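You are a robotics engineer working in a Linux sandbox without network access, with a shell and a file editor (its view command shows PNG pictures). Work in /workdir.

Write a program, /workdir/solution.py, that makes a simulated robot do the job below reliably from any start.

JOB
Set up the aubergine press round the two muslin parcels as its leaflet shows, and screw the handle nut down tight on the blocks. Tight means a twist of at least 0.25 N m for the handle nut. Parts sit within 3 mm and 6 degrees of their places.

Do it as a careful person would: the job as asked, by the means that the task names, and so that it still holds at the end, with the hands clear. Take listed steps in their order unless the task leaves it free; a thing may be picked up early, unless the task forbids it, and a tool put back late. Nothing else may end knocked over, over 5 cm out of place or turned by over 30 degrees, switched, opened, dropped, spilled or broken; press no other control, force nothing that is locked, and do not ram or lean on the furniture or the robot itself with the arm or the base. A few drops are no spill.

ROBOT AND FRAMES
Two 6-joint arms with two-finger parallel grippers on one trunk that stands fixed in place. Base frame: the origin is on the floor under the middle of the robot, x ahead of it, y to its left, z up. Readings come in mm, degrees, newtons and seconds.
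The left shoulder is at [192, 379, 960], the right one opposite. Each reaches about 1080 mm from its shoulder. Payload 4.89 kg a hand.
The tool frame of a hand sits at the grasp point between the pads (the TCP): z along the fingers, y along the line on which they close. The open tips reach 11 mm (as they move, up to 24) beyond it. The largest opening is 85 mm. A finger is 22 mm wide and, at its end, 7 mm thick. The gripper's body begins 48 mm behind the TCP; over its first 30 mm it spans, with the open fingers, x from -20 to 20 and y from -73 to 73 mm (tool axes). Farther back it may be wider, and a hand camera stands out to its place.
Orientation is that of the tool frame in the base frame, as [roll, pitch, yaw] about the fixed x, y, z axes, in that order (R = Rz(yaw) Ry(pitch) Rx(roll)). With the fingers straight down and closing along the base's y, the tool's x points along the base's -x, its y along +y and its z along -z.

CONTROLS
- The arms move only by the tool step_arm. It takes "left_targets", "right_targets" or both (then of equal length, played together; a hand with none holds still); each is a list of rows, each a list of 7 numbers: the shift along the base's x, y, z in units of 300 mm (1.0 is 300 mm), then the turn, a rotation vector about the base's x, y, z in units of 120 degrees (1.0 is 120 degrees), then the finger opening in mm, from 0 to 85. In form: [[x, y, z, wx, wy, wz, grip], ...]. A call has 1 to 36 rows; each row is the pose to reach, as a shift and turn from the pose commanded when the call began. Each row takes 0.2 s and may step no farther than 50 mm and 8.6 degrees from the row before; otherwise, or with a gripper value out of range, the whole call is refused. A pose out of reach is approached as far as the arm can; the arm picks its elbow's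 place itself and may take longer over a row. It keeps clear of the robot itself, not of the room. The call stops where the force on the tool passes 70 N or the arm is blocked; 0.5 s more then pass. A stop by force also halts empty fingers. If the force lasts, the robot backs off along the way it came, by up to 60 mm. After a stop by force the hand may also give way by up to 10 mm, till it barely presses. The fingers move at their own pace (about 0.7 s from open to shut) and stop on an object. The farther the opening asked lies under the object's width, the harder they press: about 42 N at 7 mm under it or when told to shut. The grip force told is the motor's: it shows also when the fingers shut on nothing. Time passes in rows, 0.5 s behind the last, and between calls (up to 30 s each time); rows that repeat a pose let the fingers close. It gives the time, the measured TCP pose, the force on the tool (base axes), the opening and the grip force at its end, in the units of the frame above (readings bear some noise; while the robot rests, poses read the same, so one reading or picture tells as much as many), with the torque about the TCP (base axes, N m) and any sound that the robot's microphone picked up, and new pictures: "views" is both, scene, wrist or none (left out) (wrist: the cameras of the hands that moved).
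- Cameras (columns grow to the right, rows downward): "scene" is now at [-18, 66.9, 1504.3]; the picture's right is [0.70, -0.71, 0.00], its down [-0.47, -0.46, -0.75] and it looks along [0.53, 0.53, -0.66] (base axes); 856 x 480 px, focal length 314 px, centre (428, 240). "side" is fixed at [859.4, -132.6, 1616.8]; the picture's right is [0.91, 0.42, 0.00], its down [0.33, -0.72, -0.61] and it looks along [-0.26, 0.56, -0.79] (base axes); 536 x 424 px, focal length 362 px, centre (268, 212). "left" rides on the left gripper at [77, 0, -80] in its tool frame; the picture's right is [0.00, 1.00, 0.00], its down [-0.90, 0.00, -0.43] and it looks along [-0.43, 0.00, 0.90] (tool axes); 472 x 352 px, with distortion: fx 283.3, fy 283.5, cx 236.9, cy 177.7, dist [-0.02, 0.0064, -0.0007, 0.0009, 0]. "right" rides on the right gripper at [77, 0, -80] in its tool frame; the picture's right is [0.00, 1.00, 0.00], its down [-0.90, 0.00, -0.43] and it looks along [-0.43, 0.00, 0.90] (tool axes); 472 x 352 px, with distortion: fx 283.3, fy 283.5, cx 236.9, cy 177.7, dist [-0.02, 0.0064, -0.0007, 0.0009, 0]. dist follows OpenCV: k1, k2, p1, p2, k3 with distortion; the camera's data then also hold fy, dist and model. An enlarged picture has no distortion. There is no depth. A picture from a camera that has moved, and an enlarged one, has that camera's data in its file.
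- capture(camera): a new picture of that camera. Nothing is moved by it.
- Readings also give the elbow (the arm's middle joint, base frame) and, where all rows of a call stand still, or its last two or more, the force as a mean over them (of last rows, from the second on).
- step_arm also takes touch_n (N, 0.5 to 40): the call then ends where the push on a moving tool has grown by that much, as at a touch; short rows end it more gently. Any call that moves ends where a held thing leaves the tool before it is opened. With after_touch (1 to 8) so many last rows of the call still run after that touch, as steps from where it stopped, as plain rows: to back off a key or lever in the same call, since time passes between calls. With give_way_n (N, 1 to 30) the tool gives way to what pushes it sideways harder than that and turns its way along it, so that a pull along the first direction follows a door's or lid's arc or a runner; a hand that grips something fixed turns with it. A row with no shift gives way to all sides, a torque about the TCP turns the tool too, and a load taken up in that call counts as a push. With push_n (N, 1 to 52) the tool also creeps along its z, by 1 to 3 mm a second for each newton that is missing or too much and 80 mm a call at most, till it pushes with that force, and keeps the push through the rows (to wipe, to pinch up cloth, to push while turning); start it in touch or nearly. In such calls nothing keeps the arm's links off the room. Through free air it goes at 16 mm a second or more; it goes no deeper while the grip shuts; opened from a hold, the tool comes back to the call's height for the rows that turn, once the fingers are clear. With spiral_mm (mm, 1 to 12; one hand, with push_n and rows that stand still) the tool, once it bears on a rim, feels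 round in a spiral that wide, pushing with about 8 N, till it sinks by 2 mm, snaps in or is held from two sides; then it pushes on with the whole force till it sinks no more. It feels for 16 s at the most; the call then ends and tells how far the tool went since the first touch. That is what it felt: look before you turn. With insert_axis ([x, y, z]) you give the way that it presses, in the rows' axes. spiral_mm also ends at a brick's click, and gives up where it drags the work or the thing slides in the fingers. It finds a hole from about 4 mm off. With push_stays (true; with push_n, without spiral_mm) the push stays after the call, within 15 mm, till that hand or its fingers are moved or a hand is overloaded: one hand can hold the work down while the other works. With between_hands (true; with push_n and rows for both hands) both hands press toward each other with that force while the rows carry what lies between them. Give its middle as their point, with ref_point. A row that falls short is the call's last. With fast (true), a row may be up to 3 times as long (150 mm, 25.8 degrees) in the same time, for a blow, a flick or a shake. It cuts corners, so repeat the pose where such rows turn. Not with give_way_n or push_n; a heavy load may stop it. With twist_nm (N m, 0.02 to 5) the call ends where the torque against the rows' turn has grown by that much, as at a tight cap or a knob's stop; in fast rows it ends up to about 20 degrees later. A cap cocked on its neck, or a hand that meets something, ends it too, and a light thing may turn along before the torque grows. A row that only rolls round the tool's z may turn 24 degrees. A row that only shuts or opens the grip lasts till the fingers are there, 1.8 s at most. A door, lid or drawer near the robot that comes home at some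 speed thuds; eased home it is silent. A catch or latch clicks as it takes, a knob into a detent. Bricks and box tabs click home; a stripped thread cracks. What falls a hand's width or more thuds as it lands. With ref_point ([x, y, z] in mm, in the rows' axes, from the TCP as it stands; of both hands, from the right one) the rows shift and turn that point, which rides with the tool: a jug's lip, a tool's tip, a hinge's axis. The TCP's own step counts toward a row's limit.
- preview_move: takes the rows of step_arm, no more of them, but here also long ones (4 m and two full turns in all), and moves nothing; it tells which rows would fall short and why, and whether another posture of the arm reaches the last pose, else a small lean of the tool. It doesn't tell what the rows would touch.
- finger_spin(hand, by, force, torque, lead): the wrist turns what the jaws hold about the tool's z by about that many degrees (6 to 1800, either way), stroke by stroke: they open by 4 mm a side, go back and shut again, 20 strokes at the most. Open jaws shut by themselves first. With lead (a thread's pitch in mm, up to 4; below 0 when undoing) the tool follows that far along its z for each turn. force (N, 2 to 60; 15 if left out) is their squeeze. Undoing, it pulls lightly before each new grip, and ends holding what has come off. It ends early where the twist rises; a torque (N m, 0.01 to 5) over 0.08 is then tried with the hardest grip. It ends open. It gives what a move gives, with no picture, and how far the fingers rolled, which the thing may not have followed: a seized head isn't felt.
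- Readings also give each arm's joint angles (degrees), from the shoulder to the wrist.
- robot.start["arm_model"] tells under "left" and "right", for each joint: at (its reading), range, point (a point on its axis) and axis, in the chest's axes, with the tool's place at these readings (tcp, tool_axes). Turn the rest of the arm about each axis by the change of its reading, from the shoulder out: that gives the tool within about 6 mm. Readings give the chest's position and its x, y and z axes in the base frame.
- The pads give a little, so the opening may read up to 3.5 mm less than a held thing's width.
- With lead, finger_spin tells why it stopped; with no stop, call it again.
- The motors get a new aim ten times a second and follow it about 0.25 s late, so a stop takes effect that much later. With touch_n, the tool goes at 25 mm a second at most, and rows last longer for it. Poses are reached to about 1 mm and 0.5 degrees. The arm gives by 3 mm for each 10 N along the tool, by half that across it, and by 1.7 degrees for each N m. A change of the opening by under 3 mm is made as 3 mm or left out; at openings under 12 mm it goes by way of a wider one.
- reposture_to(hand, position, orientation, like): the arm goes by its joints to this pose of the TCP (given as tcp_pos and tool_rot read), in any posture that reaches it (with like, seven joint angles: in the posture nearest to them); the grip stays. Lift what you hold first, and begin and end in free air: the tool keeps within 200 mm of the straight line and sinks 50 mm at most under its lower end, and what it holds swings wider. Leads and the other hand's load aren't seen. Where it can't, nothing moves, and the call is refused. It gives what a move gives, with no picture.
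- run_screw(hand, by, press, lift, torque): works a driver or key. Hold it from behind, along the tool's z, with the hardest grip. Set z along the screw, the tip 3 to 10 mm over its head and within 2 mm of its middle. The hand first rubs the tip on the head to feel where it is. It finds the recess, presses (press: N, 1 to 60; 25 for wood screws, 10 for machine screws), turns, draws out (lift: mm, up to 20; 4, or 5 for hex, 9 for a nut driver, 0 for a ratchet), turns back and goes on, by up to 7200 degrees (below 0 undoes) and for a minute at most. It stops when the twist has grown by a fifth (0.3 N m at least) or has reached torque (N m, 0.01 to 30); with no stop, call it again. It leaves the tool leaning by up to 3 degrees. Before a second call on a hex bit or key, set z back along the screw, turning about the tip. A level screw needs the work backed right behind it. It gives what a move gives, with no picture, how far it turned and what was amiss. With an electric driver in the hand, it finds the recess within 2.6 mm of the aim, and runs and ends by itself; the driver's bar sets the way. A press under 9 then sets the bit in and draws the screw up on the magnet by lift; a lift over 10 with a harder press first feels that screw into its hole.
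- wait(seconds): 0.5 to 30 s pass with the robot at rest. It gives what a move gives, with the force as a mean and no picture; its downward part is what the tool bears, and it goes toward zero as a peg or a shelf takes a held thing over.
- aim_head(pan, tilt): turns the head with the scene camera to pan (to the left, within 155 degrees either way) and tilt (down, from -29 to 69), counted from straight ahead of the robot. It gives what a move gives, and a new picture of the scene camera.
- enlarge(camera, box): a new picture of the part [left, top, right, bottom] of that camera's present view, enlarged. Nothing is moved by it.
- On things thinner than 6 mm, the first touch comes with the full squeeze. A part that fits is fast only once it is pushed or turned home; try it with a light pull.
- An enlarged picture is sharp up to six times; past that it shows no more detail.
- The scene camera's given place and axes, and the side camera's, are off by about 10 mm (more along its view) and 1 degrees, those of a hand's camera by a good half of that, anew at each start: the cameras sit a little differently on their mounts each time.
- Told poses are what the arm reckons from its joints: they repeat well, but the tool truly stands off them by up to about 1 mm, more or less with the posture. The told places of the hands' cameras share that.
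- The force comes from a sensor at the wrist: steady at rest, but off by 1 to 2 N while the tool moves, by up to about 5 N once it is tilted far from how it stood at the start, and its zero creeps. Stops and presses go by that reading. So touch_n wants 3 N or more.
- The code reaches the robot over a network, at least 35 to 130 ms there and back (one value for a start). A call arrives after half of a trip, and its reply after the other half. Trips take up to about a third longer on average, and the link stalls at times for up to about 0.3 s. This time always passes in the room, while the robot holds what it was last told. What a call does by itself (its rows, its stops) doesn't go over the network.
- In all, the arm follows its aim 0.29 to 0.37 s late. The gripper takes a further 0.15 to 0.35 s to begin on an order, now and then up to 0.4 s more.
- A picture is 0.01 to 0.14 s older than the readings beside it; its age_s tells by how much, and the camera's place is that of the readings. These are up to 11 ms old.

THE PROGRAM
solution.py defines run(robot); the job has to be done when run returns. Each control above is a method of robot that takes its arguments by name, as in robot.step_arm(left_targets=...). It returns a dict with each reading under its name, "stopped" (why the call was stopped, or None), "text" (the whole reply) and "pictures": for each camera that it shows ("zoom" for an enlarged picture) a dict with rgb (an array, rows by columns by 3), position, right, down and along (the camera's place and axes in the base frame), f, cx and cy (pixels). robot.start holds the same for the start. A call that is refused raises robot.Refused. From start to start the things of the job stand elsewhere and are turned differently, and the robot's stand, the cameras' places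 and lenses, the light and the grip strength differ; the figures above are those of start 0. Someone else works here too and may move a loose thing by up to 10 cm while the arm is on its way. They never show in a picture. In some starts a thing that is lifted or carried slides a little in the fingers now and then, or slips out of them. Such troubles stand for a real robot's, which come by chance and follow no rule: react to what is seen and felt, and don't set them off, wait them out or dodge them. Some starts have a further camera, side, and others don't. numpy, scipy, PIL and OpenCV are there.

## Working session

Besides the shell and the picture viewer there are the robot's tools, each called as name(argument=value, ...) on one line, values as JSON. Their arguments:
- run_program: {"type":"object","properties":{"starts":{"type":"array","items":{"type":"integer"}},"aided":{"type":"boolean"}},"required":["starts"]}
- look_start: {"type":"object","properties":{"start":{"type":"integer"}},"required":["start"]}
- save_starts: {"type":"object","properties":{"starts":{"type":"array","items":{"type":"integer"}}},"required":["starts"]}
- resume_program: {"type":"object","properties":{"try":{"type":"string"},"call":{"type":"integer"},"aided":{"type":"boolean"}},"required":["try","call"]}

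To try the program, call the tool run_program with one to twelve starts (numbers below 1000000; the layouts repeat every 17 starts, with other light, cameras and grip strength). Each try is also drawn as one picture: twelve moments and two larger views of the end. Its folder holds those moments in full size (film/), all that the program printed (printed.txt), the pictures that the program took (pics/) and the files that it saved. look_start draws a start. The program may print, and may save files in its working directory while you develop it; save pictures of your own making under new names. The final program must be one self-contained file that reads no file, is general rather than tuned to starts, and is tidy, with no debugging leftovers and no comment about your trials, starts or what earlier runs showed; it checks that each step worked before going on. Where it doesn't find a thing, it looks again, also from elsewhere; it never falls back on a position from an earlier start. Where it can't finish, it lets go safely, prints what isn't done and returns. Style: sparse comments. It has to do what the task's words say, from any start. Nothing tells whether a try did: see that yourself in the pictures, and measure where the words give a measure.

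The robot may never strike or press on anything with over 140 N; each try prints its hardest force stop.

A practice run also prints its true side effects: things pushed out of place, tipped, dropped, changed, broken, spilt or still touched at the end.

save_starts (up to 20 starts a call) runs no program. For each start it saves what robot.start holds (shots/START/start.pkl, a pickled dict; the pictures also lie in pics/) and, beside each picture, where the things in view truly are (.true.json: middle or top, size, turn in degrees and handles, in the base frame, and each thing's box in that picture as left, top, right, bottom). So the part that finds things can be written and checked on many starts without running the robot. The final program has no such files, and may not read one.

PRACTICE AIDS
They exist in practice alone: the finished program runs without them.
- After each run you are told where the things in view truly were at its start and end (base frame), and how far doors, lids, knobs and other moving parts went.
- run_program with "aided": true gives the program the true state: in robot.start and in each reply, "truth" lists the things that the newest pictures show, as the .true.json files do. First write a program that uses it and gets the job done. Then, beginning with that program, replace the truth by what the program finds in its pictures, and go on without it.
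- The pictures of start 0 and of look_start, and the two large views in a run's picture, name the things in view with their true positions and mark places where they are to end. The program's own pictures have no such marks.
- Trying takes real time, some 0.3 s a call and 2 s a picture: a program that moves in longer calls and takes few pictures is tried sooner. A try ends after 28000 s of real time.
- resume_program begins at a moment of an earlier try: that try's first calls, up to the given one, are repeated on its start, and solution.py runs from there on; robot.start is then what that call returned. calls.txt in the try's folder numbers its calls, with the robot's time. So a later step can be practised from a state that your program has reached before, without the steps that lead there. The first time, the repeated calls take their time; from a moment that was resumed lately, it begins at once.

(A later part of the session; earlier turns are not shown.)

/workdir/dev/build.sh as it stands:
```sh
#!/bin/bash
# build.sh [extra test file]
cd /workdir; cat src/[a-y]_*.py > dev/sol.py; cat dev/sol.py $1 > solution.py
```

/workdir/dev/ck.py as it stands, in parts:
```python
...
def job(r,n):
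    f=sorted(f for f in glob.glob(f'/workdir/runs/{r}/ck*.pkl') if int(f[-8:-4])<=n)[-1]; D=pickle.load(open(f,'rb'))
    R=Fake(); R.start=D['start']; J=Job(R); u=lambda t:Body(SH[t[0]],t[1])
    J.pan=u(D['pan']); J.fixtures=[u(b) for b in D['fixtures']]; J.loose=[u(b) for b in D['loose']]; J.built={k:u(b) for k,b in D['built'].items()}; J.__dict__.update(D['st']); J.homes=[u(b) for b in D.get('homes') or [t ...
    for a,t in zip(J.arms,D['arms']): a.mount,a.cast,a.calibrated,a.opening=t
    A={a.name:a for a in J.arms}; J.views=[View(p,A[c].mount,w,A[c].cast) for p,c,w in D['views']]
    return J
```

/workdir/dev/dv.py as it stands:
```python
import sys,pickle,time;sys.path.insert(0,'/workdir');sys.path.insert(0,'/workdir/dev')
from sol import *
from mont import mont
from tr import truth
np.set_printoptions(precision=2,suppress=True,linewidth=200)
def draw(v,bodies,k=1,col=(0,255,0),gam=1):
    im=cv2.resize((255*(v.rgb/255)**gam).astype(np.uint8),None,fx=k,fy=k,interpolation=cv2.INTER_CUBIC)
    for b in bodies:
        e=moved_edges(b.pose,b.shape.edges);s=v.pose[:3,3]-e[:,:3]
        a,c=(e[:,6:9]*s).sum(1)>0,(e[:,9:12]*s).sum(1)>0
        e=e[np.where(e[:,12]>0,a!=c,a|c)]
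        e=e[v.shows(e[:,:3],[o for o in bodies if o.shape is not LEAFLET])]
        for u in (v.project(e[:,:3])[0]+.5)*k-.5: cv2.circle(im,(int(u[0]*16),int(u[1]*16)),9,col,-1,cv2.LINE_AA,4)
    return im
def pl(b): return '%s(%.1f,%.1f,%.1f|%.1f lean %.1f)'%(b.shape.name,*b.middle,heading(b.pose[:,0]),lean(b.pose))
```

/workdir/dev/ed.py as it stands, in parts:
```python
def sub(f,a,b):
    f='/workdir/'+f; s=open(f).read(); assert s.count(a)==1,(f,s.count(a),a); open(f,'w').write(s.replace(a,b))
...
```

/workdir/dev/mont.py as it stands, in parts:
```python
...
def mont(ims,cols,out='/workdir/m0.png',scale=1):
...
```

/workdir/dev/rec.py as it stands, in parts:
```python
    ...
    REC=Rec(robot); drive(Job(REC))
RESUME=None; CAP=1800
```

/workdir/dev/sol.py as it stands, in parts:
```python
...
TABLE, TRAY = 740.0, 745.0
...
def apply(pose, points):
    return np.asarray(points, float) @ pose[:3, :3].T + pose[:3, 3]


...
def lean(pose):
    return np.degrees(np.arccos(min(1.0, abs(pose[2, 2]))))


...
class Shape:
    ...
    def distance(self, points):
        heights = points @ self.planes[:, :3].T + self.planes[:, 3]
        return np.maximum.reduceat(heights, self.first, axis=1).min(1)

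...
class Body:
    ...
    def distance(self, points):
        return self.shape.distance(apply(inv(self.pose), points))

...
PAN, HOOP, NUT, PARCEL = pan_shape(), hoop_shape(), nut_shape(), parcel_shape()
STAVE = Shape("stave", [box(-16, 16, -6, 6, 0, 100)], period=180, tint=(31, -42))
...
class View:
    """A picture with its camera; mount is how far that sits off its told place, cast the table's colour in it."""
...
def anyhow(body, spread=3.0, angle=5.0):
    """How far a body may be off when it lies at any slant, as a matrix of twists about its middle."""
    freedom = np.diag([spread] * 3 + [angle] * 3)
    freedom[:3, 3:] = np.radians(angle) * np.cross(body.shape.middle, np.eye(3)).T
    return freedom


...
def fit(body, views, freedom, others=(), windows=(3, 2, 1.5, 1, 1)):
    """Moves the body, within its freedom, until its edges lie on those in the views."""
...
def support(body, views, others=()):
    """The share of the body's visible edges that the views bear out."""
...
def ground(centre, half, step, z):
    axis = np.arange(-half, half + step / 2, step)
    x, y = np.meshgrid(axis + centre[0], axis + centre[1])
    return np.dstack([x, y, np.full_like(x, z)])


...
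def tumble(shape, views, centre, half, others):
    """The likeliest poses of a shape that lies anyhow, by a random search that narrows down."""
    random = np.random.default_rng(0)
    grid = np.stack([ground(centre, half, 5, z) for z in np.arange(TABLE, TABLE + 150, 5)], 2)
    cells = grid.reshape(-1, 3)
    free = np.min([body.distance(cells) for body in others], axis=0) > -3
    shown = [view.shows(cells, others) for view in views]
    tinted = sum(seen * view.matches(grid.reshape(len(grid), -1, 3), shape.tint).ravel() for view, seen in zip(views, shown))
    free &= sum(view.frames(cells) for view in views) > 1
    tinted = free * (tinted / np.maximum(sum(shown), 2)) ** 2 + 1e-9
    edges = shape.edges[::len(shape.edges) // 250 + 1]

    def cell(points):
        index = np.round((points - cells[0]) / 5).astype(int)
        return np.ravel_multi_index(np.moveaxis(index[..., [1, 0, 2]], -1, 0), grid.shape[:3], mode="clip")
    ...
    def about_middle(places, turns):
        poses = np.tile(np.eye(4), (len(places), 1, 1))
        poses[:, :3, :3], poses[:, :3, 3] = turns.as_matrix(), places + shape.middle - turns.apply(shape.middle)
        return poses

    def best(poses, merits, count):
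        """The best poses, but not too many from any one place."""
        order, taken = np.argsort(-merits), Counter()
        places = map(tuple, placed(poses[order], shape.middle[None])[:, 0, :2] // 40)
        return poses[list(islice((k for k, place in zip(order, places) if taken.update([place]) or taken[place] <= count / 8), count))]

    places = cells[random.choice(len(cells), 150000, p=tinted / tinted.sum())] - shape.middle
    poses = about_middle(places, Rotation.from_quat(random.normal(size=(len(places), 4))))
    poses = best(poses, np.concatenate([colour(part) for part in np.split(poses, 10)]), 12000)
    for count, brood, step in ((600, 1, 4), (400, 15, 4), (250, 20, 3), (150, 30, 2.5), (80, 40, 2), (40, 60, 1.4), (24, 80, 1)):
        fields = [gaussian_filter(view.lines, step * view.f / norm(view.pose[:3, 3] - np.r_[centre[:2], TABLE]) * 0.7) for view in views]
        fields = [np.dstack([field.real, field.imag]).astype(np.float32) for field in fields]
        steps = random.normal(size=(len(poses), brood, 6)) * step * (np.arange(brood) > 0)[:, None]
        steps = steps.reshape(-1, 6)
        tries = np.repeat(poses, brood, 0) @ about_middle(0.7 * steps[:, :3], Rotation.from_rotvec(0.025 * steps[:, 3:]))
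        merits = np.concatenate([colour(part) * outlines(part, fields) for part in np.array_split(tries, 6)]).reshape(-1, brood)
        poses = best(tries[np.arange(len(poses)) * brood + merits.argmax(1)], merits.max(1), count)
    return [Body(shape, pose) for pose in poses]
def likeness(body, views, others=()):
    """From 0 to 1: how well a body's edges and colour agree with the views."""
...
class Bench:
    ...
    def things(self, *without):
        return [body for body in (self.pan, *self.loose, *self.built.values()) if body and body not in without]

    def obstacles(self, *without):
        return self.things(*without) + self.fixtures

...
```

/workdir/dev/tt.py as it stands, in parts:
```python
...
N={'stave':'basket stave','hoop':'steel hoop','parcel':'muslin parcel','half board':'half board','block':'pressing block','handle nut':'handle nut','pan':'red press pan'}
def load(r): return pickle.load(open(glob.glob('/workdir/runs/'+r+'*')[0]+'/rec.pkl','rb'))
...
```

```bash
cd /workdir; sed -n 301,720p src/f_job.py; cat dev/z3.py dev/ck.py dev/lg.sh dev/res.sh dev/ed.py
```

```text
        self.doubts, self.shunned = [], Counter()

    def goals(self, k):
        """The poses of step k's part; a block's run through the two boards' seats as these lie."""
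        shape, places = STEPS[k]
        if shape is BLOCK:
            seats = [apply(inv(self.pan.pose) @ board.pose, [(x, 24.6, 0) for x in (-SEAT_OFFSET, SEAT_OFFSET)])
                     for board in self.built.values() if board.shape is BOARD]
            a, b = (pair[abs(pair[:, 0] - places[0][0, 3]).argmin()] for pair in seats)
            places = [at((a[0] + b[0]) / 2, 0, places[0][2, 3], heading(a - b) + yaw) for yaw in (-90, 90)]
        return [raised(self.pan.pose @ place, KIT[shape].entry.drop) for place in places]

    def choose(self, k):
        """The plan for step k that leaves the easiest parts for the like steps after it, and whether it is direct."""
        shape, goals = STEPS[k].shape, self.goals(k)
        if all(body.shape is not shape for body in self.loose):
            self.seek(self.pan.middle)
        bodies = [body for body in self.loose if body.shape is shape]
        later = [j for j, step in enumerate(STEPS) if step.shape is shape and j != k and j not in self.built]
        taking = [strains(self.ready, shape, twins(body)).min(0) for body in bodies]
        setting = [strains(self.ready, shape, self.goals(j)).min(0) for j in later]
        costs = np.array([[min((a + b).min(), 10) for b in setting] for a in taking]).reshape(len(bodies), len(later))
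        below = [body for body in self.built.values() if shape is HOOP and body.shape is STAVE]
        options = []
        for i, body in enumerate(bodies):
            rest = np.delete(costs, i, 0)
            plan = best_plan(self.ready, body, goals, self.obstacles(body, *below), self.shunned)
            options.append((rest[linear_sum_assignment(rest)].sum() + (plan.cost if plan else 14), body, plan))
        for _, body, plan in sorted(options, key=lambda option: option[0]):
            if plan is not None:
                return plan, True
            plan = relay_plan(self.ready, body, self.stops(shape), goals, self.obstacles(body, *below), self.shunned)
            if plan is not None:
                return plan, False
        for body in bodies:
            if body.heights[1] < TRAY + 45 and min(map(body.gap, self.obstacles(body))) < 28:
                self.draw_out(body)
                raise Trouble(f"a {shape.name} lay too close to its neighbours", body.middle)
        self.doubts += [body.middle for body in bodies[:1]] + [self.pan.middle]
        raise Trouble(f"no {shape.name} can be brought to its place")

    def draw_out(self, body):
        """Slides a low part into the open, with the shut fingertips on its top."""
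        others = self.obstacles(body)

        def room(move):
            return sum(min(Body(body.shape, shift(*move * share) @ body.pose).gap(other, 40) for other in others)
                       for share in (0.2, 0.6, 1)) - 40 * self.shunned[tuple(move)]

        def cost(arm, pose):
            return strain(arm, pose, 60) - min(arm.clearance(p, others, 0, 10.0) for p in (pose, shift(*move) @ pose))

        move = max(arc(35, 12), key=room)
        self.shunned[tuple(move)] += 1
        column = body.middle + np.outer(np.arange(50), UP)
        top = column[np.flatnonzero(body.distance(column) < 0).max(initial=0)]
        poses = [shift(*top) @ turn(z=yaw) @ turn(y=tilt) @ DOWN @ shift(z=-tip_reach(0))
                 for yaw in range(0, 360, 30) for tilt in (0, 15, 30)]
        arm, pose = min(product(self.ready, poses), key=lambda option: cost(*option) + lean(option[1]) / 10)
        if cost(arm, pose) > 0:
            return
        self.employ(arm)
        arm.travel(raised(pose, 40), self.obstacles(), opening=0)
        arm.lower(raised(pose, -5), 40, slow=14, touch=4)
        log("draw", move, untwist(inv(pose) @ arm.pose), arm.force, arm.stopped)
        arm.move(shift(*move) @ arm.pose, length=4, push_n=5)
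        log("drawn", untwist(inv(pose) @ arm.pose), arm.force, arm.stopped)
        arm.rise(60)
        self.loose.remove(body)

    def take(self, plan):
        arm, body, grasp = plan.arm, plan.body, plan.grasp
        body.pose, others = plan.start, self.things(body)

        def look(*offsets):
            view, before = arm.look(apply(body.pose, body.shape.corners)), body.middle
            tries = [Body(body.shape, shift(*offset) @ body.pose) for offset in ((0, 0), *offsets)]
            sure, seen = best_fit(tries, [view], on_level, others, (3, 2, 1.5, 1, 1))
            body.pose = seen.pose
            log("look", body, body.middle - before, sure, view=view, bodies=[body])
            return sure, norm(body.middle - before)

        def give_up():
            self.shunned[patch(plan.start @ grasp.pose)] += 1.5
            arm.rise(60)
            self.loose.remove(body)
            raise Lost(body)

        self.employ(arm)
        closing = (body.pose @ grasp.pose)[:3, 1]
        way = (UP - closing[2] * closing) / (1 - closing[2] ** 2)
        hover = 22 + body.heights[1] - apply(body.pose @ grasp.pose, gripper(round(grasp.width)).corners)[:, 2].min()
        arm.travel(shift(*way * hover) @ body.pose @ grasp.pose, self.obstacles(), plan.opening)
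        first, _ = look(*arc(4, 4))
        if first < 0.45:
            give_up()
        target = body.pose @ grasp.pose
        arm.lower(raised(target, -1.0 if body.shape is BOARD else 0), hover - 10, way=way)
        log("down", untwist(inv(target) @ arm.pose), arm.force, arm.stopped)
        short = (arm.pose - target)[2, 3]
        second, moved = look()
        if second < 0.6 * first or moved > 3 or short > (2.5 if body.shape in (BOARD, HOOP) else 5):
            give_up()
        arm.grip(grasp.width - 8)
        log("grip", arm.width, arm.squeeze, arm.force)
        if not arm.gripping or abs(arm.width + 0.5 - grasp.width) > 3:
            arm.grip(plan.opening)
            give_up()
        self.loose.remove(body)
        arm.load, arm.slid = Body(body.shape, inv(arm.pose) @ body.pose), 0.0
        arm.rise(60)
        self.check_hold(arm, arm.look(self.around_load(arm)))

    def around_load(self, arm):
        corners = apply(arm.held.pose, arm.load.shape.corners)
        return np.vstack([corners, corners - 10 * UP])

    def check_hold(self, arm, view, others=()):
        """Measures how the part lies in the fingers now, and whether it has slid down in them."""
        if not arm.gripping:
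            raise Trouble(f"the {arm.load.shape.name} slipped out")
        body = arm.held
        pose = slipped(body, arm.pose, view, np.arange(-arm.slid, 26 - arm.slid, 1.3), others)
        body.pose = body.pose if pose is None else pose
        fit(body, [view], in_fingers(body, arm.pose, *((0.2, 0.3) if pose is None else (1, 1))), others, (2, 1.5, 1, 0.8))
        arm.slid = max(0.0, arm.slid + (arm.held.middle - body.middle)[2])
        log("hold", untwist(inv(arm.held.pose) @ body.pose), support(body, [view], others), arm.width, np.array(slipped.info[0]), *slipped.info[1:], *["SLID"] * (pose is not None), view=view, bodies=[body])
        arm.load.pose = inv(arm.pose) @ body.pose

    def let_go(self, arm):
        body = arm.held
        arm.grip(arm.width + RELEASE - 1.5 * (body.shape is PARCEL))
        arm.load = None
        arm.rise(60)
        return body

    def set_down(self, arm, goal, anyhow=False):
        """Stands the held part on the table or a tray; anyhow lets it go at whatever height it touches."""
        arm.travel(raised(goal @ inv(arm.load.pose), 55), self.obstacles())
        self.check_hold(arm, arm.look(self.around_load(arm)))
        arm.lower(raised(goal @ inv(arm.load.pose), -8 - arm.slid), 50, slow=20, touch=5)
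        log("set_down", untwist(inv(goal) @ arm.held.pose), arm.force, arm.stopped)
        height = arm.held.pose[2, 3] - goal[2, 3]
        if not arm.gripping or height > 7 and not anyhow:
            raise Trouble("the part didn't come down on the table")
        body = self.let_go(arm)
        body.pose = shift(*(body.pose - goal)[:2, 3]) @ goal
        if abs(height) < 3:
            self.loose.append(body)
        else:
            self.doubts.append(body.middle)

    def look_at_press(self, arm, clear=True):
        """Checks the pan and, while it hangs clear of its seat, the held part."""
        view = arm.look(np.vstack([apply(self.pan.pose, prism(arc(95), 0, 30)), self.around_load(arm)]))
        if clear or not arm.gripping:
            self.check_hold(arm, view, self.things())
        self.check_press(view, held=[arm.held])
        return view

    def put(self, arm, k, goal):
        """Seats the held part as step k asks and lets go of it."""
        shape, entry, place = STEPS[k].shape, KIT[STEPS[k].shape].entry, inv(self.pan.pose) @ goal
        outward = self.pan.pose[:3, :2] @ apply(place, shape.middle)[:2]
        outward *= entry.outward / max(norm(outward), 1)

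        def target():
            return self.pan.pose @ place @ inv(arm.load.pose)

        hovers = [shift(*outward * share) @ raised(target(), entry.hover) for share in (1, 0.7, 0.4, 0.2)]
        arm.travel(next((pose for pose in hovers if arm.posture(pose, 14.0)), hovers[-1]), self.obstacles())
        for attempt in range(3):
            self.look_at_press(arm)
            if arm.clearance(target(), self.obstacles(), arm.width + 3) < -2:
                raise Trouble(f"the {shape.name} lies badly in the fingers")
            arm.lower(raised(target(), 0 if entry.drop else -2.5 - arm.slid), entry.straight, 18 if shape in (STAVE, NUT) else 8)
            log("set", untwist(inv(target()) @ arm.pose), arm.force, arm.torque, arm.stopped)
            if attempt and shape in (STAVE, NUT) and arm.gripping and (arm.pose - target())[2, 3] > entry.sag:
                arm.feel_in()
                log("spiral", untwist(inv(target()) @ arm.pose), arm.force, arm.stopped)
            if entry.drop and arm.stopped:
                arm.rise(0.8)
            view, body = self.look_at_press(arm, False), arm.held
            height = misfit(body, [self.pan.pose @ place])[0][2]
            down = height < entry.sag + 1.8 * attempt * (shape is BLOCK)
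            if down and not entry.drop:
                body.pose = raised(body.pose, -height)
                if shape is not STAVE:
                    fit(body, [view], on_level(body, 0.5, 0.5), self.things(), (2, 1.5, 1, 0.8))
                arm.load.pose = inv(arm.pose) @ body.pose
            offset, angle = misfit(body, [self.pan.pose @ place])
            log("seat", offset, angle, "height", height, support(body, [view], self.things()), view=view, bodies=[body])
            if down and (shape is STAVE or norm(offset[:2]) < 1.5 + 0.4 * attempt and angle < 3.5):
                self.built[k] = Body(shape, raised(self.let_go(arm).pose, -entry.drop))
                return
            if arm.slid > 5 and not down:
                break
            arm.rise(6 if down else 12)
        raise Trouble(f"the {shape.name} doesn't go into its place", self.pan.middle)

    def inspect(self, arm, k):
        """Checks the part just set, and the others of its kind."""
        view, right = arm.look(apply(self.pan.pose, prism(arc(90), 0, 110))), True
        self.check_press(view)
        for j, body in self.built.items():
            if body.shape is STEPS[k].shape:
                goals, others = self.places(j), self.things(body)
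                tries = [Body(body.shape, pose) for pose in (body.pose, min(goals, key=lambda goal: norm(goal - body.pose)))]
                sure, seen = best_fit(tries, [view], lambda b: on_level(b, yaw=2, height=0.3, tilt=0.5), others)
                log("placed" if j == k else "  other", j, *misfit(seen, goals), sure, *["WRONG"][:int(disorder(seen, goals) > 1)], view=view if j == k else None, bodies=[seen])
                if j == k or sure > 0.7:
                    body.pose = seen.pose
                    right = right and sure > 0.5 and disorder(seen, goals) < 1
        if not right:
            raise Trouble(f"a {STEPS[k].shape.name} seems to sit wrong", self.pan.middle)

    def bend_over(self, pan):
        """How far the better arm's elbow is still bent with its hand over the spindle."""
        postures = [arm.posture(pan @ at(0, 0, NUT_START + 28, yaw) @ HUB_GRASP.pose, 1.0)
                    for arm in self.ready for yaw in (0, 180)]
        return max((posture.bend for posture in postures if posture), default=0)

    def fetch_press(self):
        """Lifts the press by its spindle and sets it down nearer to the robot."""
        aside = apply(inv(self.frame), self.pan.middle)[0]
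        moves = [shift(*self.frame[:3, :3] @ (-aside * way / 200, -way, 0)) for way in range(20, 200, 5)]
        move = next((move for move in moves if self.bend_over(move @ self.pan.pose) > 37), moves[-1])
        plan = best_plan(self.ready, self.pan, [move @ self.pan.pose], self.loose + self.fixtures, self.shunned)
        if plan is None:
            raise Trouble("the press is out of reach")
        arm, whole = plan.arm, prism(arc(95), 0, 100)
        self.employ(arm)
        arm.travel(raised(self.pan.pose @ plan.grasp.pose, 50), self.obstacles(), opening=40)
        self.check_press(arm.look(apply(self.pan.pose, whole)))
        grip = self.pan.pose @ plan.grasp.pose
        arm.lower(grip, 40)
        arm.grip(3)
        log("fetch", move[:2, 3], arm.width, arm.force, arm.stopped)
        if not arm.gripping or abs(arm.width - plan.grasp.width) > 3:
            arm.grip(40)
            raise Lost(self.pan)
        arm.move(raised(grip, 14), length=4)
        log("lift", arm.width, arm.force, arm.stopped)
        arm.move(move @ raised(grip, 14), length=5, touch_n=15)
        arm.lower(raised(arm.pose, -20), 20, slow=20, touch=8)
        log("fetched", untwist(inv(move @ grip) @ arm.pose), arm.force, arm.stopped)
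        self.move_press(shift(*(arm.pose - grip)[:2, 3]) @ self.pan.pose)
        arm.grip(40)
        arm.rise(50)
        self.check_press(arm.look(apply(self.pan.pose, whole)))

    def grip_nut(self, arm, nut):
        """Takes the hub between the bar's arms, with the wrist wound back."""
        grasp = HUB_GRASP

        def target():
            return at(*self.pan.pose[:2, 3], nut.pose[2, 3], heading(nut.pose[:, 0])) @ grasp.pose

        for _ in range(2):
            posture = arm.posture(raised(target(), 28), 8.0)
            if posture is None or abs(posture.roll + 75) > 92:
                nut.pose = nut.pose @ turn(z=180)
        above, now = raised(target(), 28), arm.posture(arm.pose, 5.0)
        if now and posture and norm((arm.pose - above)[:3, 3]) < 8 and lean(arm.pose) < 2:
            arm.roll(arm.posture(above, 8.0).roll - now.roll)
        else:
            arm.travel(above, self.obstacles(), grasp.width + 13)
        view, others = arm.look(apply(self.pan.pose, prism(arc(90), 0, 150))), self.things(nut)
        self.check_press(view)
        tries = [Body(NUT, nut.pose @ turn(z=wrap(yaw, 180))) for yaw in range(0, 180, 10)]
        sure, seen = best_fit(tries, [view], lambda body: on_level(body, 1, 5, 1), others, (3, 1.5, 1))
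        log("nut", untwist(inv(nut.pose) @ seen.pose), seen.pose[2, 3] - TABLE, sure, view=view, bodies=[seen])
        if sure < 0.4:
            raise Trouble("the nut isn't seen on the spindle")
        nut.pose = seen.pose
        arm.lower(target(), 24, slow=0)
        if arm.pose[2, 3] > target()[2, 3] + 3:
            raise Trouble("the fingers don't get down to the nut's hub")
        arm.grip(grasp.width - 9)
        if not arm.gripping or abs(arm.width - grasp.width) > 3:
            raise Trouble("the fingers have no hold on the nut")

    def pull_tight(self, arm, zero):
        """Turns on in small steps, reading the twist at rest; gives the greatest."""
        twists = [0.0]
        for _ in range(10):
            arm.play([arm.pose @ turn(z=angle) for angle in (1.5, 3, 3, 3)], twist_nm=0.5)
            twists.append(arm.torque[2] - zero)
            if twists[-1] >= TWIST_AIM or arm.stopped:
                break
        log("tight", np.array(twists), arm.width, arm.stopped)
        return max(twists)

    def screw_down(self):
        nut = self.built[len(STEPS) - 1]
        poses = [at(*nut.pose[:3, 3], yaw) @ HUB_GRASP.pose for yaw in (0, 120, 240)]
        arm = min(self.ready, key=lambda a: min(strain(a, pose, 28) for pose in poses) + self.shunned[a, NUT])
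        self.shunned[arm, NUT] += 1
        self.employ(arm)
        twists = []
        for _ in range(30):
            self.grip_nut(arm, nut)
            zero, hold = arm.torque[2], inv(arm.pose) @ nut.pose
            if not arm.roll(min(180, 130 - arm.posture(arm.pose, 5.0).roll), 15, push_n=4, twist_nm=0.15):
                twists.append(self.pull_tight(arm, zero))
            nut.pose = arm.pose @ hold
            log("turn", nut.pose[2, 3] - TABLE, arm.force, arm.torque, zero, arm.stopped)
            arm.grip(arm.width + 13)
            arm.rise(28)
            if twists and twists[-1] >= TWIST_AIM or sum(twist >= TWIST_ENOUGH for twist in twists) > 1:
                if nut.pose[2, 3] - TABLE > NUT_SEAT + 4:
                    raise Trouble("the nut binds above the blocks")
                self.tight = True
                return
        raise Trouble("the nut doesn't come tight")

    def free_hand(self, arm):
        """After a trouble: stands what the hand still holds where it is safe, and lifts the hand."""
        arm.read(self.robot.wait(seconds=0.5))
        if arm.load is None:
            arm.grip(max(arm.opening, arm.width + 10))
        elif not arm.gripping:
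            self.doubts.append(arm.held.middle)
            arm.load = None
        if arm.pose[2, 3] < TABLE + 230:
            arm.rise(40)
        if arm.load is not None:
            shape = arm.load.shape
            goals = [goal for goal in self.stops(shape) if strain(arm, goal @ inv(arm.load.pose), 60) < 5
                     and arm.clearance(goal @ inv(arm.load.pose), self.obstacles(), min(85, arm.width + RELEASE)) > 0]
            if not goals:
                raise Trouble(f"there is no place for the {shape.name}")
            self.shunned[arm, "set down"] += 1
            self.set_down(arm, goals[5 * (self.shunned[arm, "set down"] - 1) % len(goals)], self.shunned[arm, "set down"] % 2 == 0)

    def advance(self):
        """Does the next thing that is still to do."""
        todo = [k for k in range(len(STEPS)) if k not in self.built]
        if self.frame is None or not self.ready:
            self.find_press(first=int(self.frame is not None))
            for arm in self.arms:
                self.calibrate(arm)
            if not self.ready:
                raise Trouble("no hand camera gets a good look at the pan")
        elif not self.surveyed:
            self.survey()
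            self.surveyed = True
            self.seek(self.pan.middle)
        elif self.doubts:
            spot = self.doubts.pop()
            self.look_round(spot)
            if not self.doubts:
                self.seek(spot)
        elif len(todo) > 2 and self.bend_over(self.pan.pose) < 27:
            self.fetch_press()
        elif todo:
            plan, direct = self.choose(todo[0])
            arm = plan.arm
            log("plan", todo[0], plan.body, arm.name, lean(plan.grasp.pose), plan.grasp.width, plan.opening, plan.cost, "direct" if direct else "RELAY %s" % plan.goal[:2, 3])
            self.shunned[arm, id(plan.grasp)] += 1
            self.take(plan)
            if direct:
                self.put(arm, todo[0], plan.goal)
                self.inspect(arm, todo[0])
                self.shunned.clear()
            else:
                self.set_down(arm, plan.goal)
        else:
            self.screw_down()

    def work(self):
        """Works until the press is tight or one step has failed too often."""
        failures, trouble = Counter(), None
        for _ in range(120):
            if self.tight or failures[len(self.built)] > 10:
                break
            try:
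                for arm in self.arms if trouble else ():
                    self.free_hand(arm)
                trouble = None
                checkpoint(self)
                self.advance()
            except (Trouble, self.robot.Refused) as error:
                trouble = error
                failures[len(self.built)] += 1
                log("TROUBLE", str(error)[:200])
                if getattr(error, "spot", None) is not None:
                    self.doubts.append(error.spot)
        return trouble

    def finish(self):
        """Lets go of anything still held, on whatever lies under it, and draws the arms back."""
        for arm in self.arms:
            for action in (self.free_hand, self.put_down_here, self.park):
                try:
                    action(arm)
                except (Trouble, self.robot.Refused) as error:
                    print("While clearing the hands:", error)

    def put_down_here(self, arm):
        if arm.load is not None:
            arm.lower(raised(arm.pose, TABLE - 2 - arm.held.heights[0]), 400, touch=5)
            self.let_go(arm)


def run(robot):
    job = Job(robot)
    trouble = job.work()
    job.finish()
    if job.tight:
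        print("The press is set up and its nut is tight.")
    else:
        todo = Counter(step.shape.name for k, step in enumerate(STEPS) if k not in job.built)
        print("Not done:", *(f"{count} x {name} to set," for name, count in todo.items()), "the nut to tighten.")
        print("The last trouble:", trouble)
from ck import *
def case(r,n,shape,spot,zoom=False):
    D=load(r); P=[p for p in D['pics'] if (p['wide'] or zoom) and p['n']>n][:3]
    V=[View(p['pic'],D['arms'][p['cam']][0],p['w'],D['arms'][p['cam']][1]) for p in P]
    J=job(r,P[0]['n']); J.loose=[b for b in J.loose if b.shape is not shape or shape is STAVE]; O=J.things()
    t=time.time(); B=tumble(shape,V,spot,80 if zoom else 210,J.obstacles()); R=[]
    for b in B:
        fit(b,V,anyhow(b),O,(3,2,1.5)); R.append((likeness(b,V,O),support(b,V,O),b))
    print(r,'%.1f s'%(time.time()-t),{(tuple(t['centre']),t['tilt']) for p in P for t in p['truth'] or [] if t['name']==N[shape.name]})
    R.sort(key=lambda x:-x[0])
    for l,s,b in R[:8:2]: print('  %.2f %.2f'%(l,s),pl(b),b.heights[0].round(1))
    return V,R,J
if __name__=='__main__':
    V,R,J=case('021_start12',254,HOOP,(759,-57))
    V,R,J=case('021_start12',264,HOOP,(756,-27),True)
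    mont([draw(v,[R[0][2]]) for v in V],3)
# offline job from a checkpoint
from tt import *
import sol
sol.log=lambda *a,**k:None
class Fake:
    Refused=Exception
def job(r,n):
    f=sorted(f for f in glob.glob(f'/workdir/runs/{r}/ck*.pkl') if int(f[-8:-4])<=n)[-1]; D=pickle.load(open(f,'rb'))
    R=Fake(); R.start=D['start']; J=Job(R); u=lambda t:Body(SH[t[0]],t[1])
    J.pan=u(D['pan']); J.fixtures=[u(b) for b in D['fixtures']]; J.loose=[u(b) for b in D['loose']]; J.built={k:u(b) for k,b in D['built'].items()}; J.__dict__.update(D['st']); J.homes=[u(b) for b in D.get('homes') or [t for t in D['loose'] if t[0]!='stave']]
    for a,t in zip(J.arms,D['arms']): a.mount,a.cast,a.calibrated,a.opening=t
    A={a.name:a for a in J.arms}; J.views=[View(p,A[c].mount,w,A[c].cast) for p,c,w in D['views']]
    return J
#!/bin/bash
# lg.sh RUN [from] [to] [extra pattern]
awk -v a=${2:-0} -v b=${3:-99999} '$1>=a && $1<=b' /workdir/runs/$1/log.txt | grep -E "TROUBLE|DROP|draw|SLID|examine|gone|WRONG|review|RELAY|JUDGE${4:+|$4}" | sed -E 's/ lean / L/g; s/\.[0-9]([,|])/\1/g; s/ +/ /g' | cut -c1-150
#!/bin/bash
# res.sh RUN CALL [hook]: build a solution that resumes from a checkpoint
cd /workdir/dev; (cat rec.py $3; echo "RESUME='/workdir/runs/$1/ck$(printf %04d $2).pkl'") > t_all.py; ./build.sh dev/t_all.py; ls /workdir/runs/$1/ck$(printf %04d $2).pkl
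def sub(f,a,b):
    f='/workdir/'+f; s=open(f).read(); assert s.count(a)==1,(f,s.count(a),a); open(f,'w').write(s.replace(a,b))
def cut(f,a,b,new):
    f='/workdir/'+f; s=open(f).read(); i=s.index(a); j=s.index(b,i) if b else len(s); open(f,'w').write(s[:i]+new+s[j:])
A,B,C,D,E,F=['src/'+n+'.py' for n in('a_shapes','b_vision','c_search','d_arm','e_grasps','f_job')]
```

```bash
cd /workdir/dev; cat > z1.py <<'EOF'
from ck import *
import sys
CASES=[('023_start12',265,HOOP,True),('023_start12',290,HOOP,True),('023_start12',350,HOOP,True),('021_start12',264,HOOP,True),('021_start12',254,HOOP,False)]
def setup(r,n,shape,zoom):
    D=load(r); P=[p for p in D['pics'] if (p['wide'] or zoom) and p['n']>n][:3]
    V=[View(p['pic'],D['arms'][p['cam']][0],p['w'],D['arms'][p['cam']][1]) for p in P]
    J=job(r,P[0]['n']); J.loose=[b for b in J.loose if b.shape is not shape or shape is STAVE]
    T={(tuple(t['centre']),t['tilt']) for p in P for t in p['truth'] or [] if t['name']==N[shape.name]}
    return V,J,T
if __name__=='__main__':
    VV=[]
    for r,n,shape,zoom in CASES:
        V,J,T=setup(r,n,shape,zoom); print(r,n,T,J.pan.middle,len(J.built)); VV+=[v.rgb.astype(np.uint8) for v in V]
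    mont(VV,3)
EOF
python z1.py; cat mont.py | head -20; head -30 tt.py
```

```text
023_start12 265 {((756.0, -27.0, 833.0), 57)} [750.66 -58.97 812.51] 10
023_start12 290 {((756.0, -27.0, 833.0), 57)} [750.66 -58.97 812.51] 10
023_start12 350 {((756.0, -27.0, 833.0), 57)} [751.76 -59.08 812.51] 10
021_start12 264 {((756.0, -27.0, 833.0), 57)} [750.66 -58.97 812.51] 10
021_start12 254 {((756.0, -27.0, 833.0), 57)} [750.66 -58.97 812.51] 10
import numpy as np, cv2
from PIL import Image
def mont(ims,cols,out='/workdir/m0.png',scale=1):
    ims=[np.asarray(i) for i in ims]
    ims=[np.dstack([i]*3) if i.ndim==2 else i for i in ims]
    h=max(i.shape[0] for i in ims);w=max(i.shape[1] for i in ims)
    rows=-(-len(ims)//cols);W=np.zeros((rows*h,cols*w,3),np.uint8)
    for k,i in enumerate(ims): W[k//cols*h:k//cols*h+i.shape[0],k%cols*w:k%cols*w+i.shape[1]]=i[...,:3]
    if scale!=1: W=cv2.resize(W,None,fx=scale,fy=scale,interpolation=cv2.INTER_AREA if scale<1 else cv2.INTER_CUBIC)
    Image.fromarray(W).save(out)
# estimate vs truth for logged bodies
from dv import *
import glob
SH={s.name:s for s in (PAN,ROOM,LEAFLET,STAVE,HOOP,PARCEL,BOARD,BLOCK,NUT)}
N={'stave':'basket stave','hoop':'steel hoop','parcel':'muslin parcel','half board':'half board','block':'pressing block','handle nut':'handle nut','pan':'red press pan'}
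def load(r): return pickle.load(open(glob.glob('/workdir/runs/'+r+'*')[0]+'/rec.pkl','rb'))
def view(D,L):
    p=D['pics'][L['pic']]; m,c=D['arms'][p['cam']]; return View(p['pic'],m,p['w'],c)
def tru(D,L,b):
    T=[t for t in D['pics'][L['pic']]['truth'] or [] if t['name']==N[b.shape.name]]
    return min(T,key=lambda t:norm(t['centre']-b.middle),default=None)
if __name__=='__main__':
    D=load(sys.argv[1])
    for L in D['logs']:
        if int(sys.argv[2])<=L['n']<=int(sys.argv[3]) and L['tag']!='pan':
            n,P=L['bodies'][0]; b=Body(SH[n],P); t=tru(D,L,b)
            if t: print(L['n'],L['tag'],n,'est-true',(b.middle-t['centre'])@P[:3,:3],'lean %.1f true %d'%(lean(P),t['tilt']),'yaw %.1f'%wrap(heading(P[:,0])-t['yaw'],180))
```

View /workdir/m0.png

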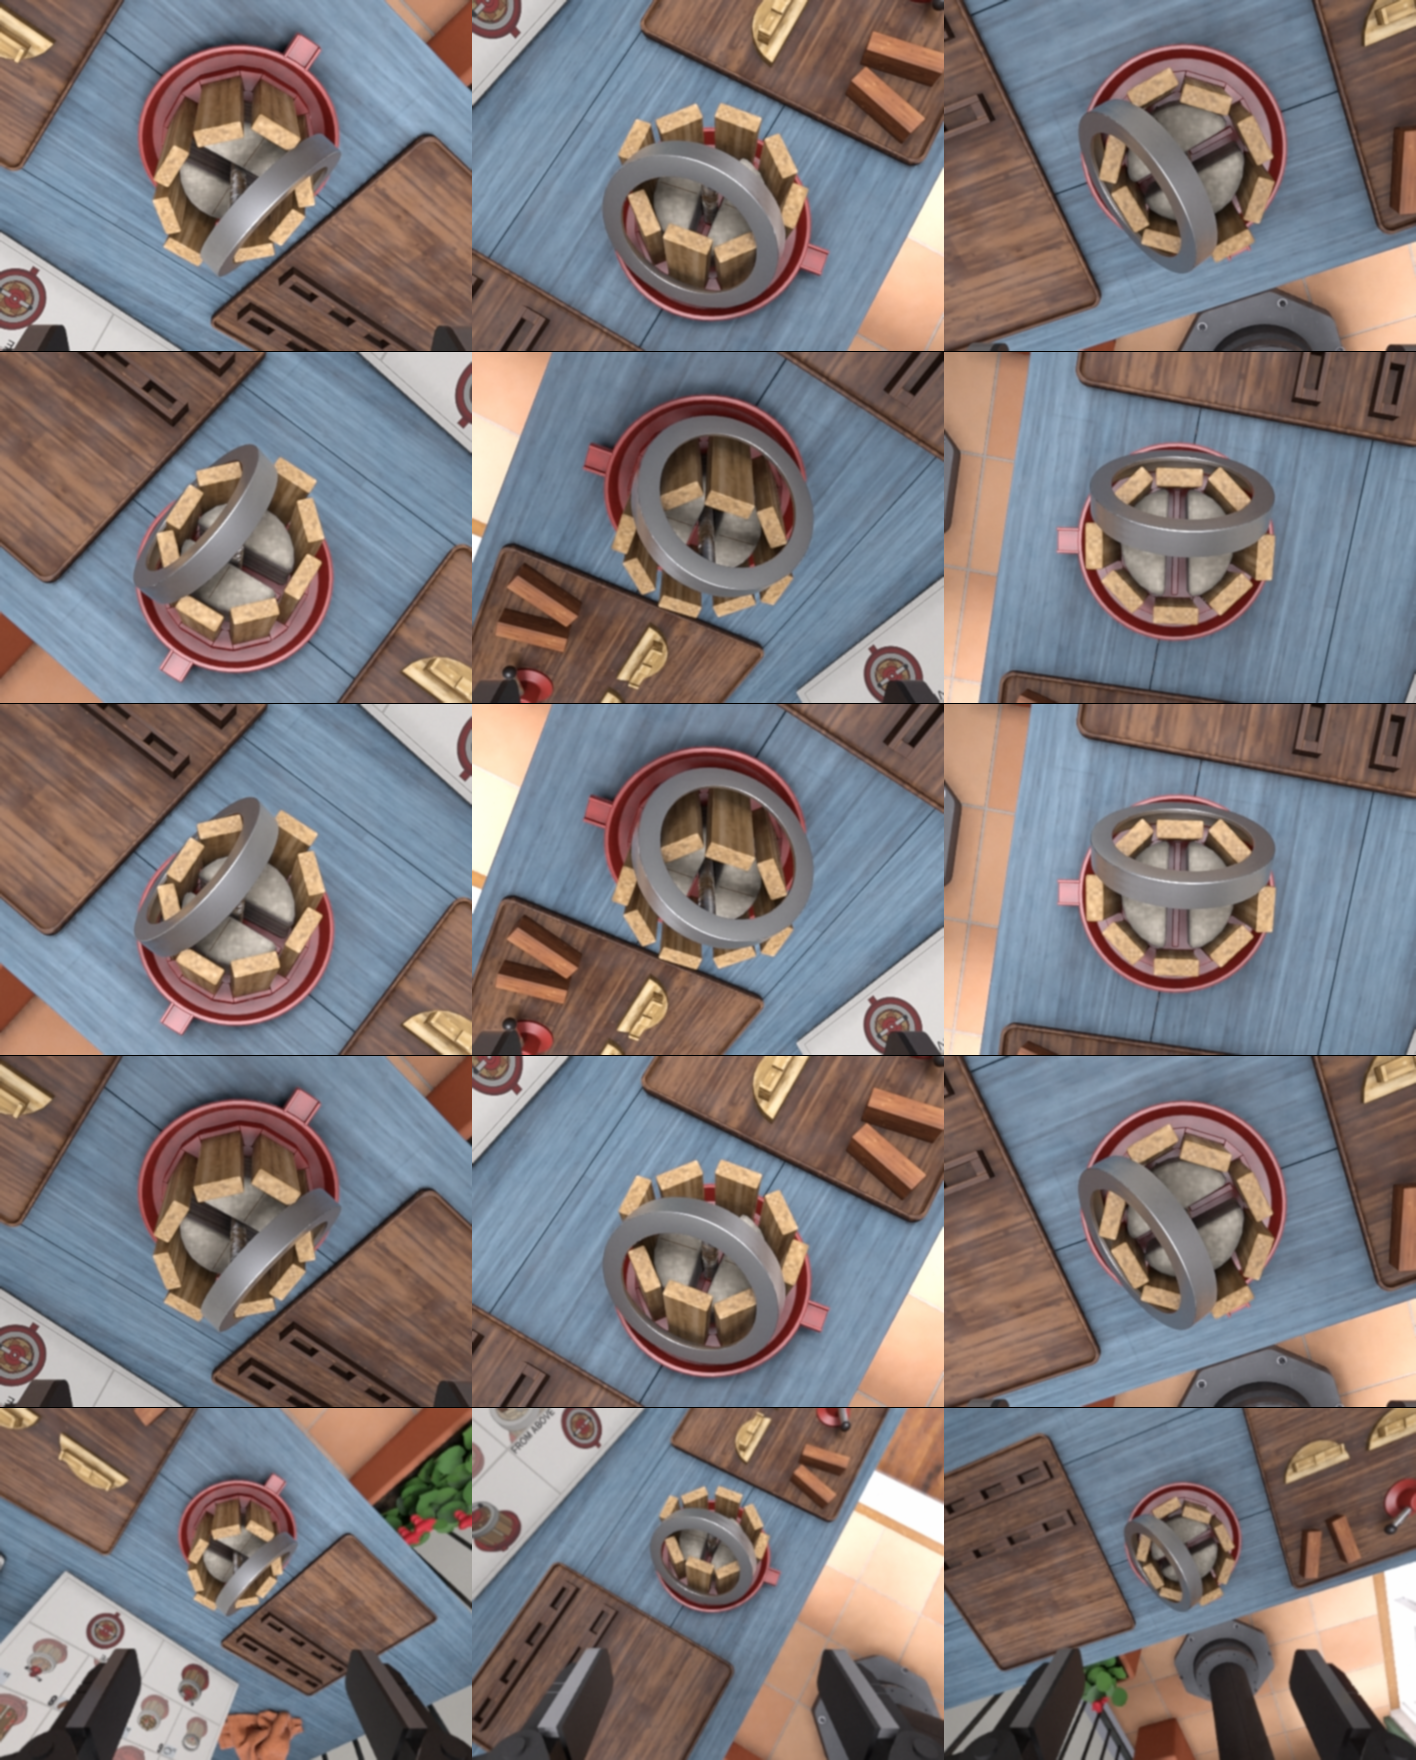

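```bash
cd /workdir/dev; cat > z2.py <<'EOF'
from ed import *
sub(C,'''    places = cells[random.choice(len(cells), 150000, p=tinted / tinted.sum())] - shape.middle
    poses = about_middle(places, Rotation.from_quat(random.normal(size=(len(places), 4))))
''','''    places = cells[random.choice(len(cells), 150000, p=tinted / tinted.sum())]
    turns = Rotation.from_quat(random.normal(size=(len(places), 4)))
    poses = about_middle(places - shape.middle - turns.apply(random.choice(shape.core, len(places)) - shape.middle), turns)
''')
sub(C,'''    random = np.random.default_rng(0)
    grid = np.stack([ground(centre, half, 5, z) for z in np.arange(TABLE, TABLE + 150, 5)], 2)
    cells = grid.reshape(-1, 3)
    free = np.min([body.distance(cells) for body in others], axis=0) > -3
''','''    random = np.random.default_rng()
    grid = np.stack([ground(centre, half + shape.radius / 2, 5, z) for z in np.arange(TABLE, TABLE + 175, 5)], 2)
    cells = grid.reshape(-1, 3)
    free = np.pad(np.ones(np.subtract(grid.shape[:3], (2, 2, 1)), bool), ((1, 1), (1, 1), (0, 1))).ravel()
    free &= np.min([body.distance(cells) for body in others], axis=0) > -3
''')
EOF
python z2.py; ./build.sh dev/rec.py
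cat > z4.py <<'EOF'
from z1 import *
CASES+=[('019_start8',65,PARCEL,False),('019_start12',93,STAVE,False),('019_start12',251,STAVE,False)]
for r,n,shape,zoom in CASES:
    V,J,T=setup(r,n,shape,zoom); O=J.things()
    T=[t for t in T if 3<t[1]<177] or list(T); spot=np.array(T[0][0])+(20,-25,0)
    o=[]
    for half in ((80,120,120) if zoom else (210,210)):
        t=time.time(); B=tumble(shape,V,spot,half,J.obstacles()); R=[]
        for b in B:
            fit(b,V,anyhow(b),O,(3,2,1.5)); R.append((likeness(b,V,O),support(b,V,O),b))
        R.sort(key=lambda x:-x[0]); l,s,b=R[0]
        o.append('%.2f %.2f d=%.0f L%.0f n=%d %.0fs'%(l,s,min(norm(b.middle-t[0]) for t in T),lean(b.pose),sum(min(norm(x[2].middle-t[0]) for t in T)<4 for x in R),time.time()-t))
    print(r,n,shape.name,T[0],' | '.join(o),flush=True)
EOF
python z4.py
```

```text
023_start12 265 hoop ((756.0, -27.0, 833.0), 57) 0.50 0.80 d=1 L57 n=3 10s | 0.53 0.84 d=2 L57 n=3 11s | 0.49 0.79 d=1 L57 n=2 11s
023_start12 290 hoop ((756.0, -27.0, 833.0), 57) 0.47 0.78 d=1 L57 n=3 10s | 0.48 0.79 d=1 L57 n=3 10s | 0.47 0.77 d=1 L57 n=3 10s
023_start12 350 hoop ((756.0, -27.0, 833.0), 57) 0.48 0.79 d=1 L57 n=4 10s | 0.49 0.80 d=1 L57 n=3 10s | 0.49 0.80 d=1 L57 n=3 10s
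021_start12 264 hoop ((756.0, -27.0, 833.0), 57) 0.51 0.81 d=1 L57 n=3 10s | 0.50 0.81 d=1 L57 n=3 10s | 0.49 0.80 d=2 L57 n=2 10s
021_start12 254 hoop ((756.0, -27.0, 833.0), 57) 0.44 0.64 d=226 L46 n=0 12s | 0.43 0.63 d=197 L47 n=1 13s
019_start8 65 parcel ((911.0, -349.0, 766.0), 79) 0.57 0.68 d=2 L81 n=3 12s | 0.57 0.68 d=2 L77 n=1 12s
019_start12 93 stave ((772.0, 96.0, 754.0), 90) 0.77 0.84 d=1 L88 n=3 9s | 0.77 0.84 d=1 L89 n=3 10s
019_start12 251 stave ((946.0, 348.0, 757.0), 103) 0.66 0.78 d=4 L82 n=3 10s | 0.62 0.72 d=0 L77 n=2 10s
```

```bash
cd /workdir/dev; sed -i 's/CAP=1800/CAP=3300/' rec.py; ./build.sh dev/rec.py; cp -r ../src src_024
```

```text
(no output)
```

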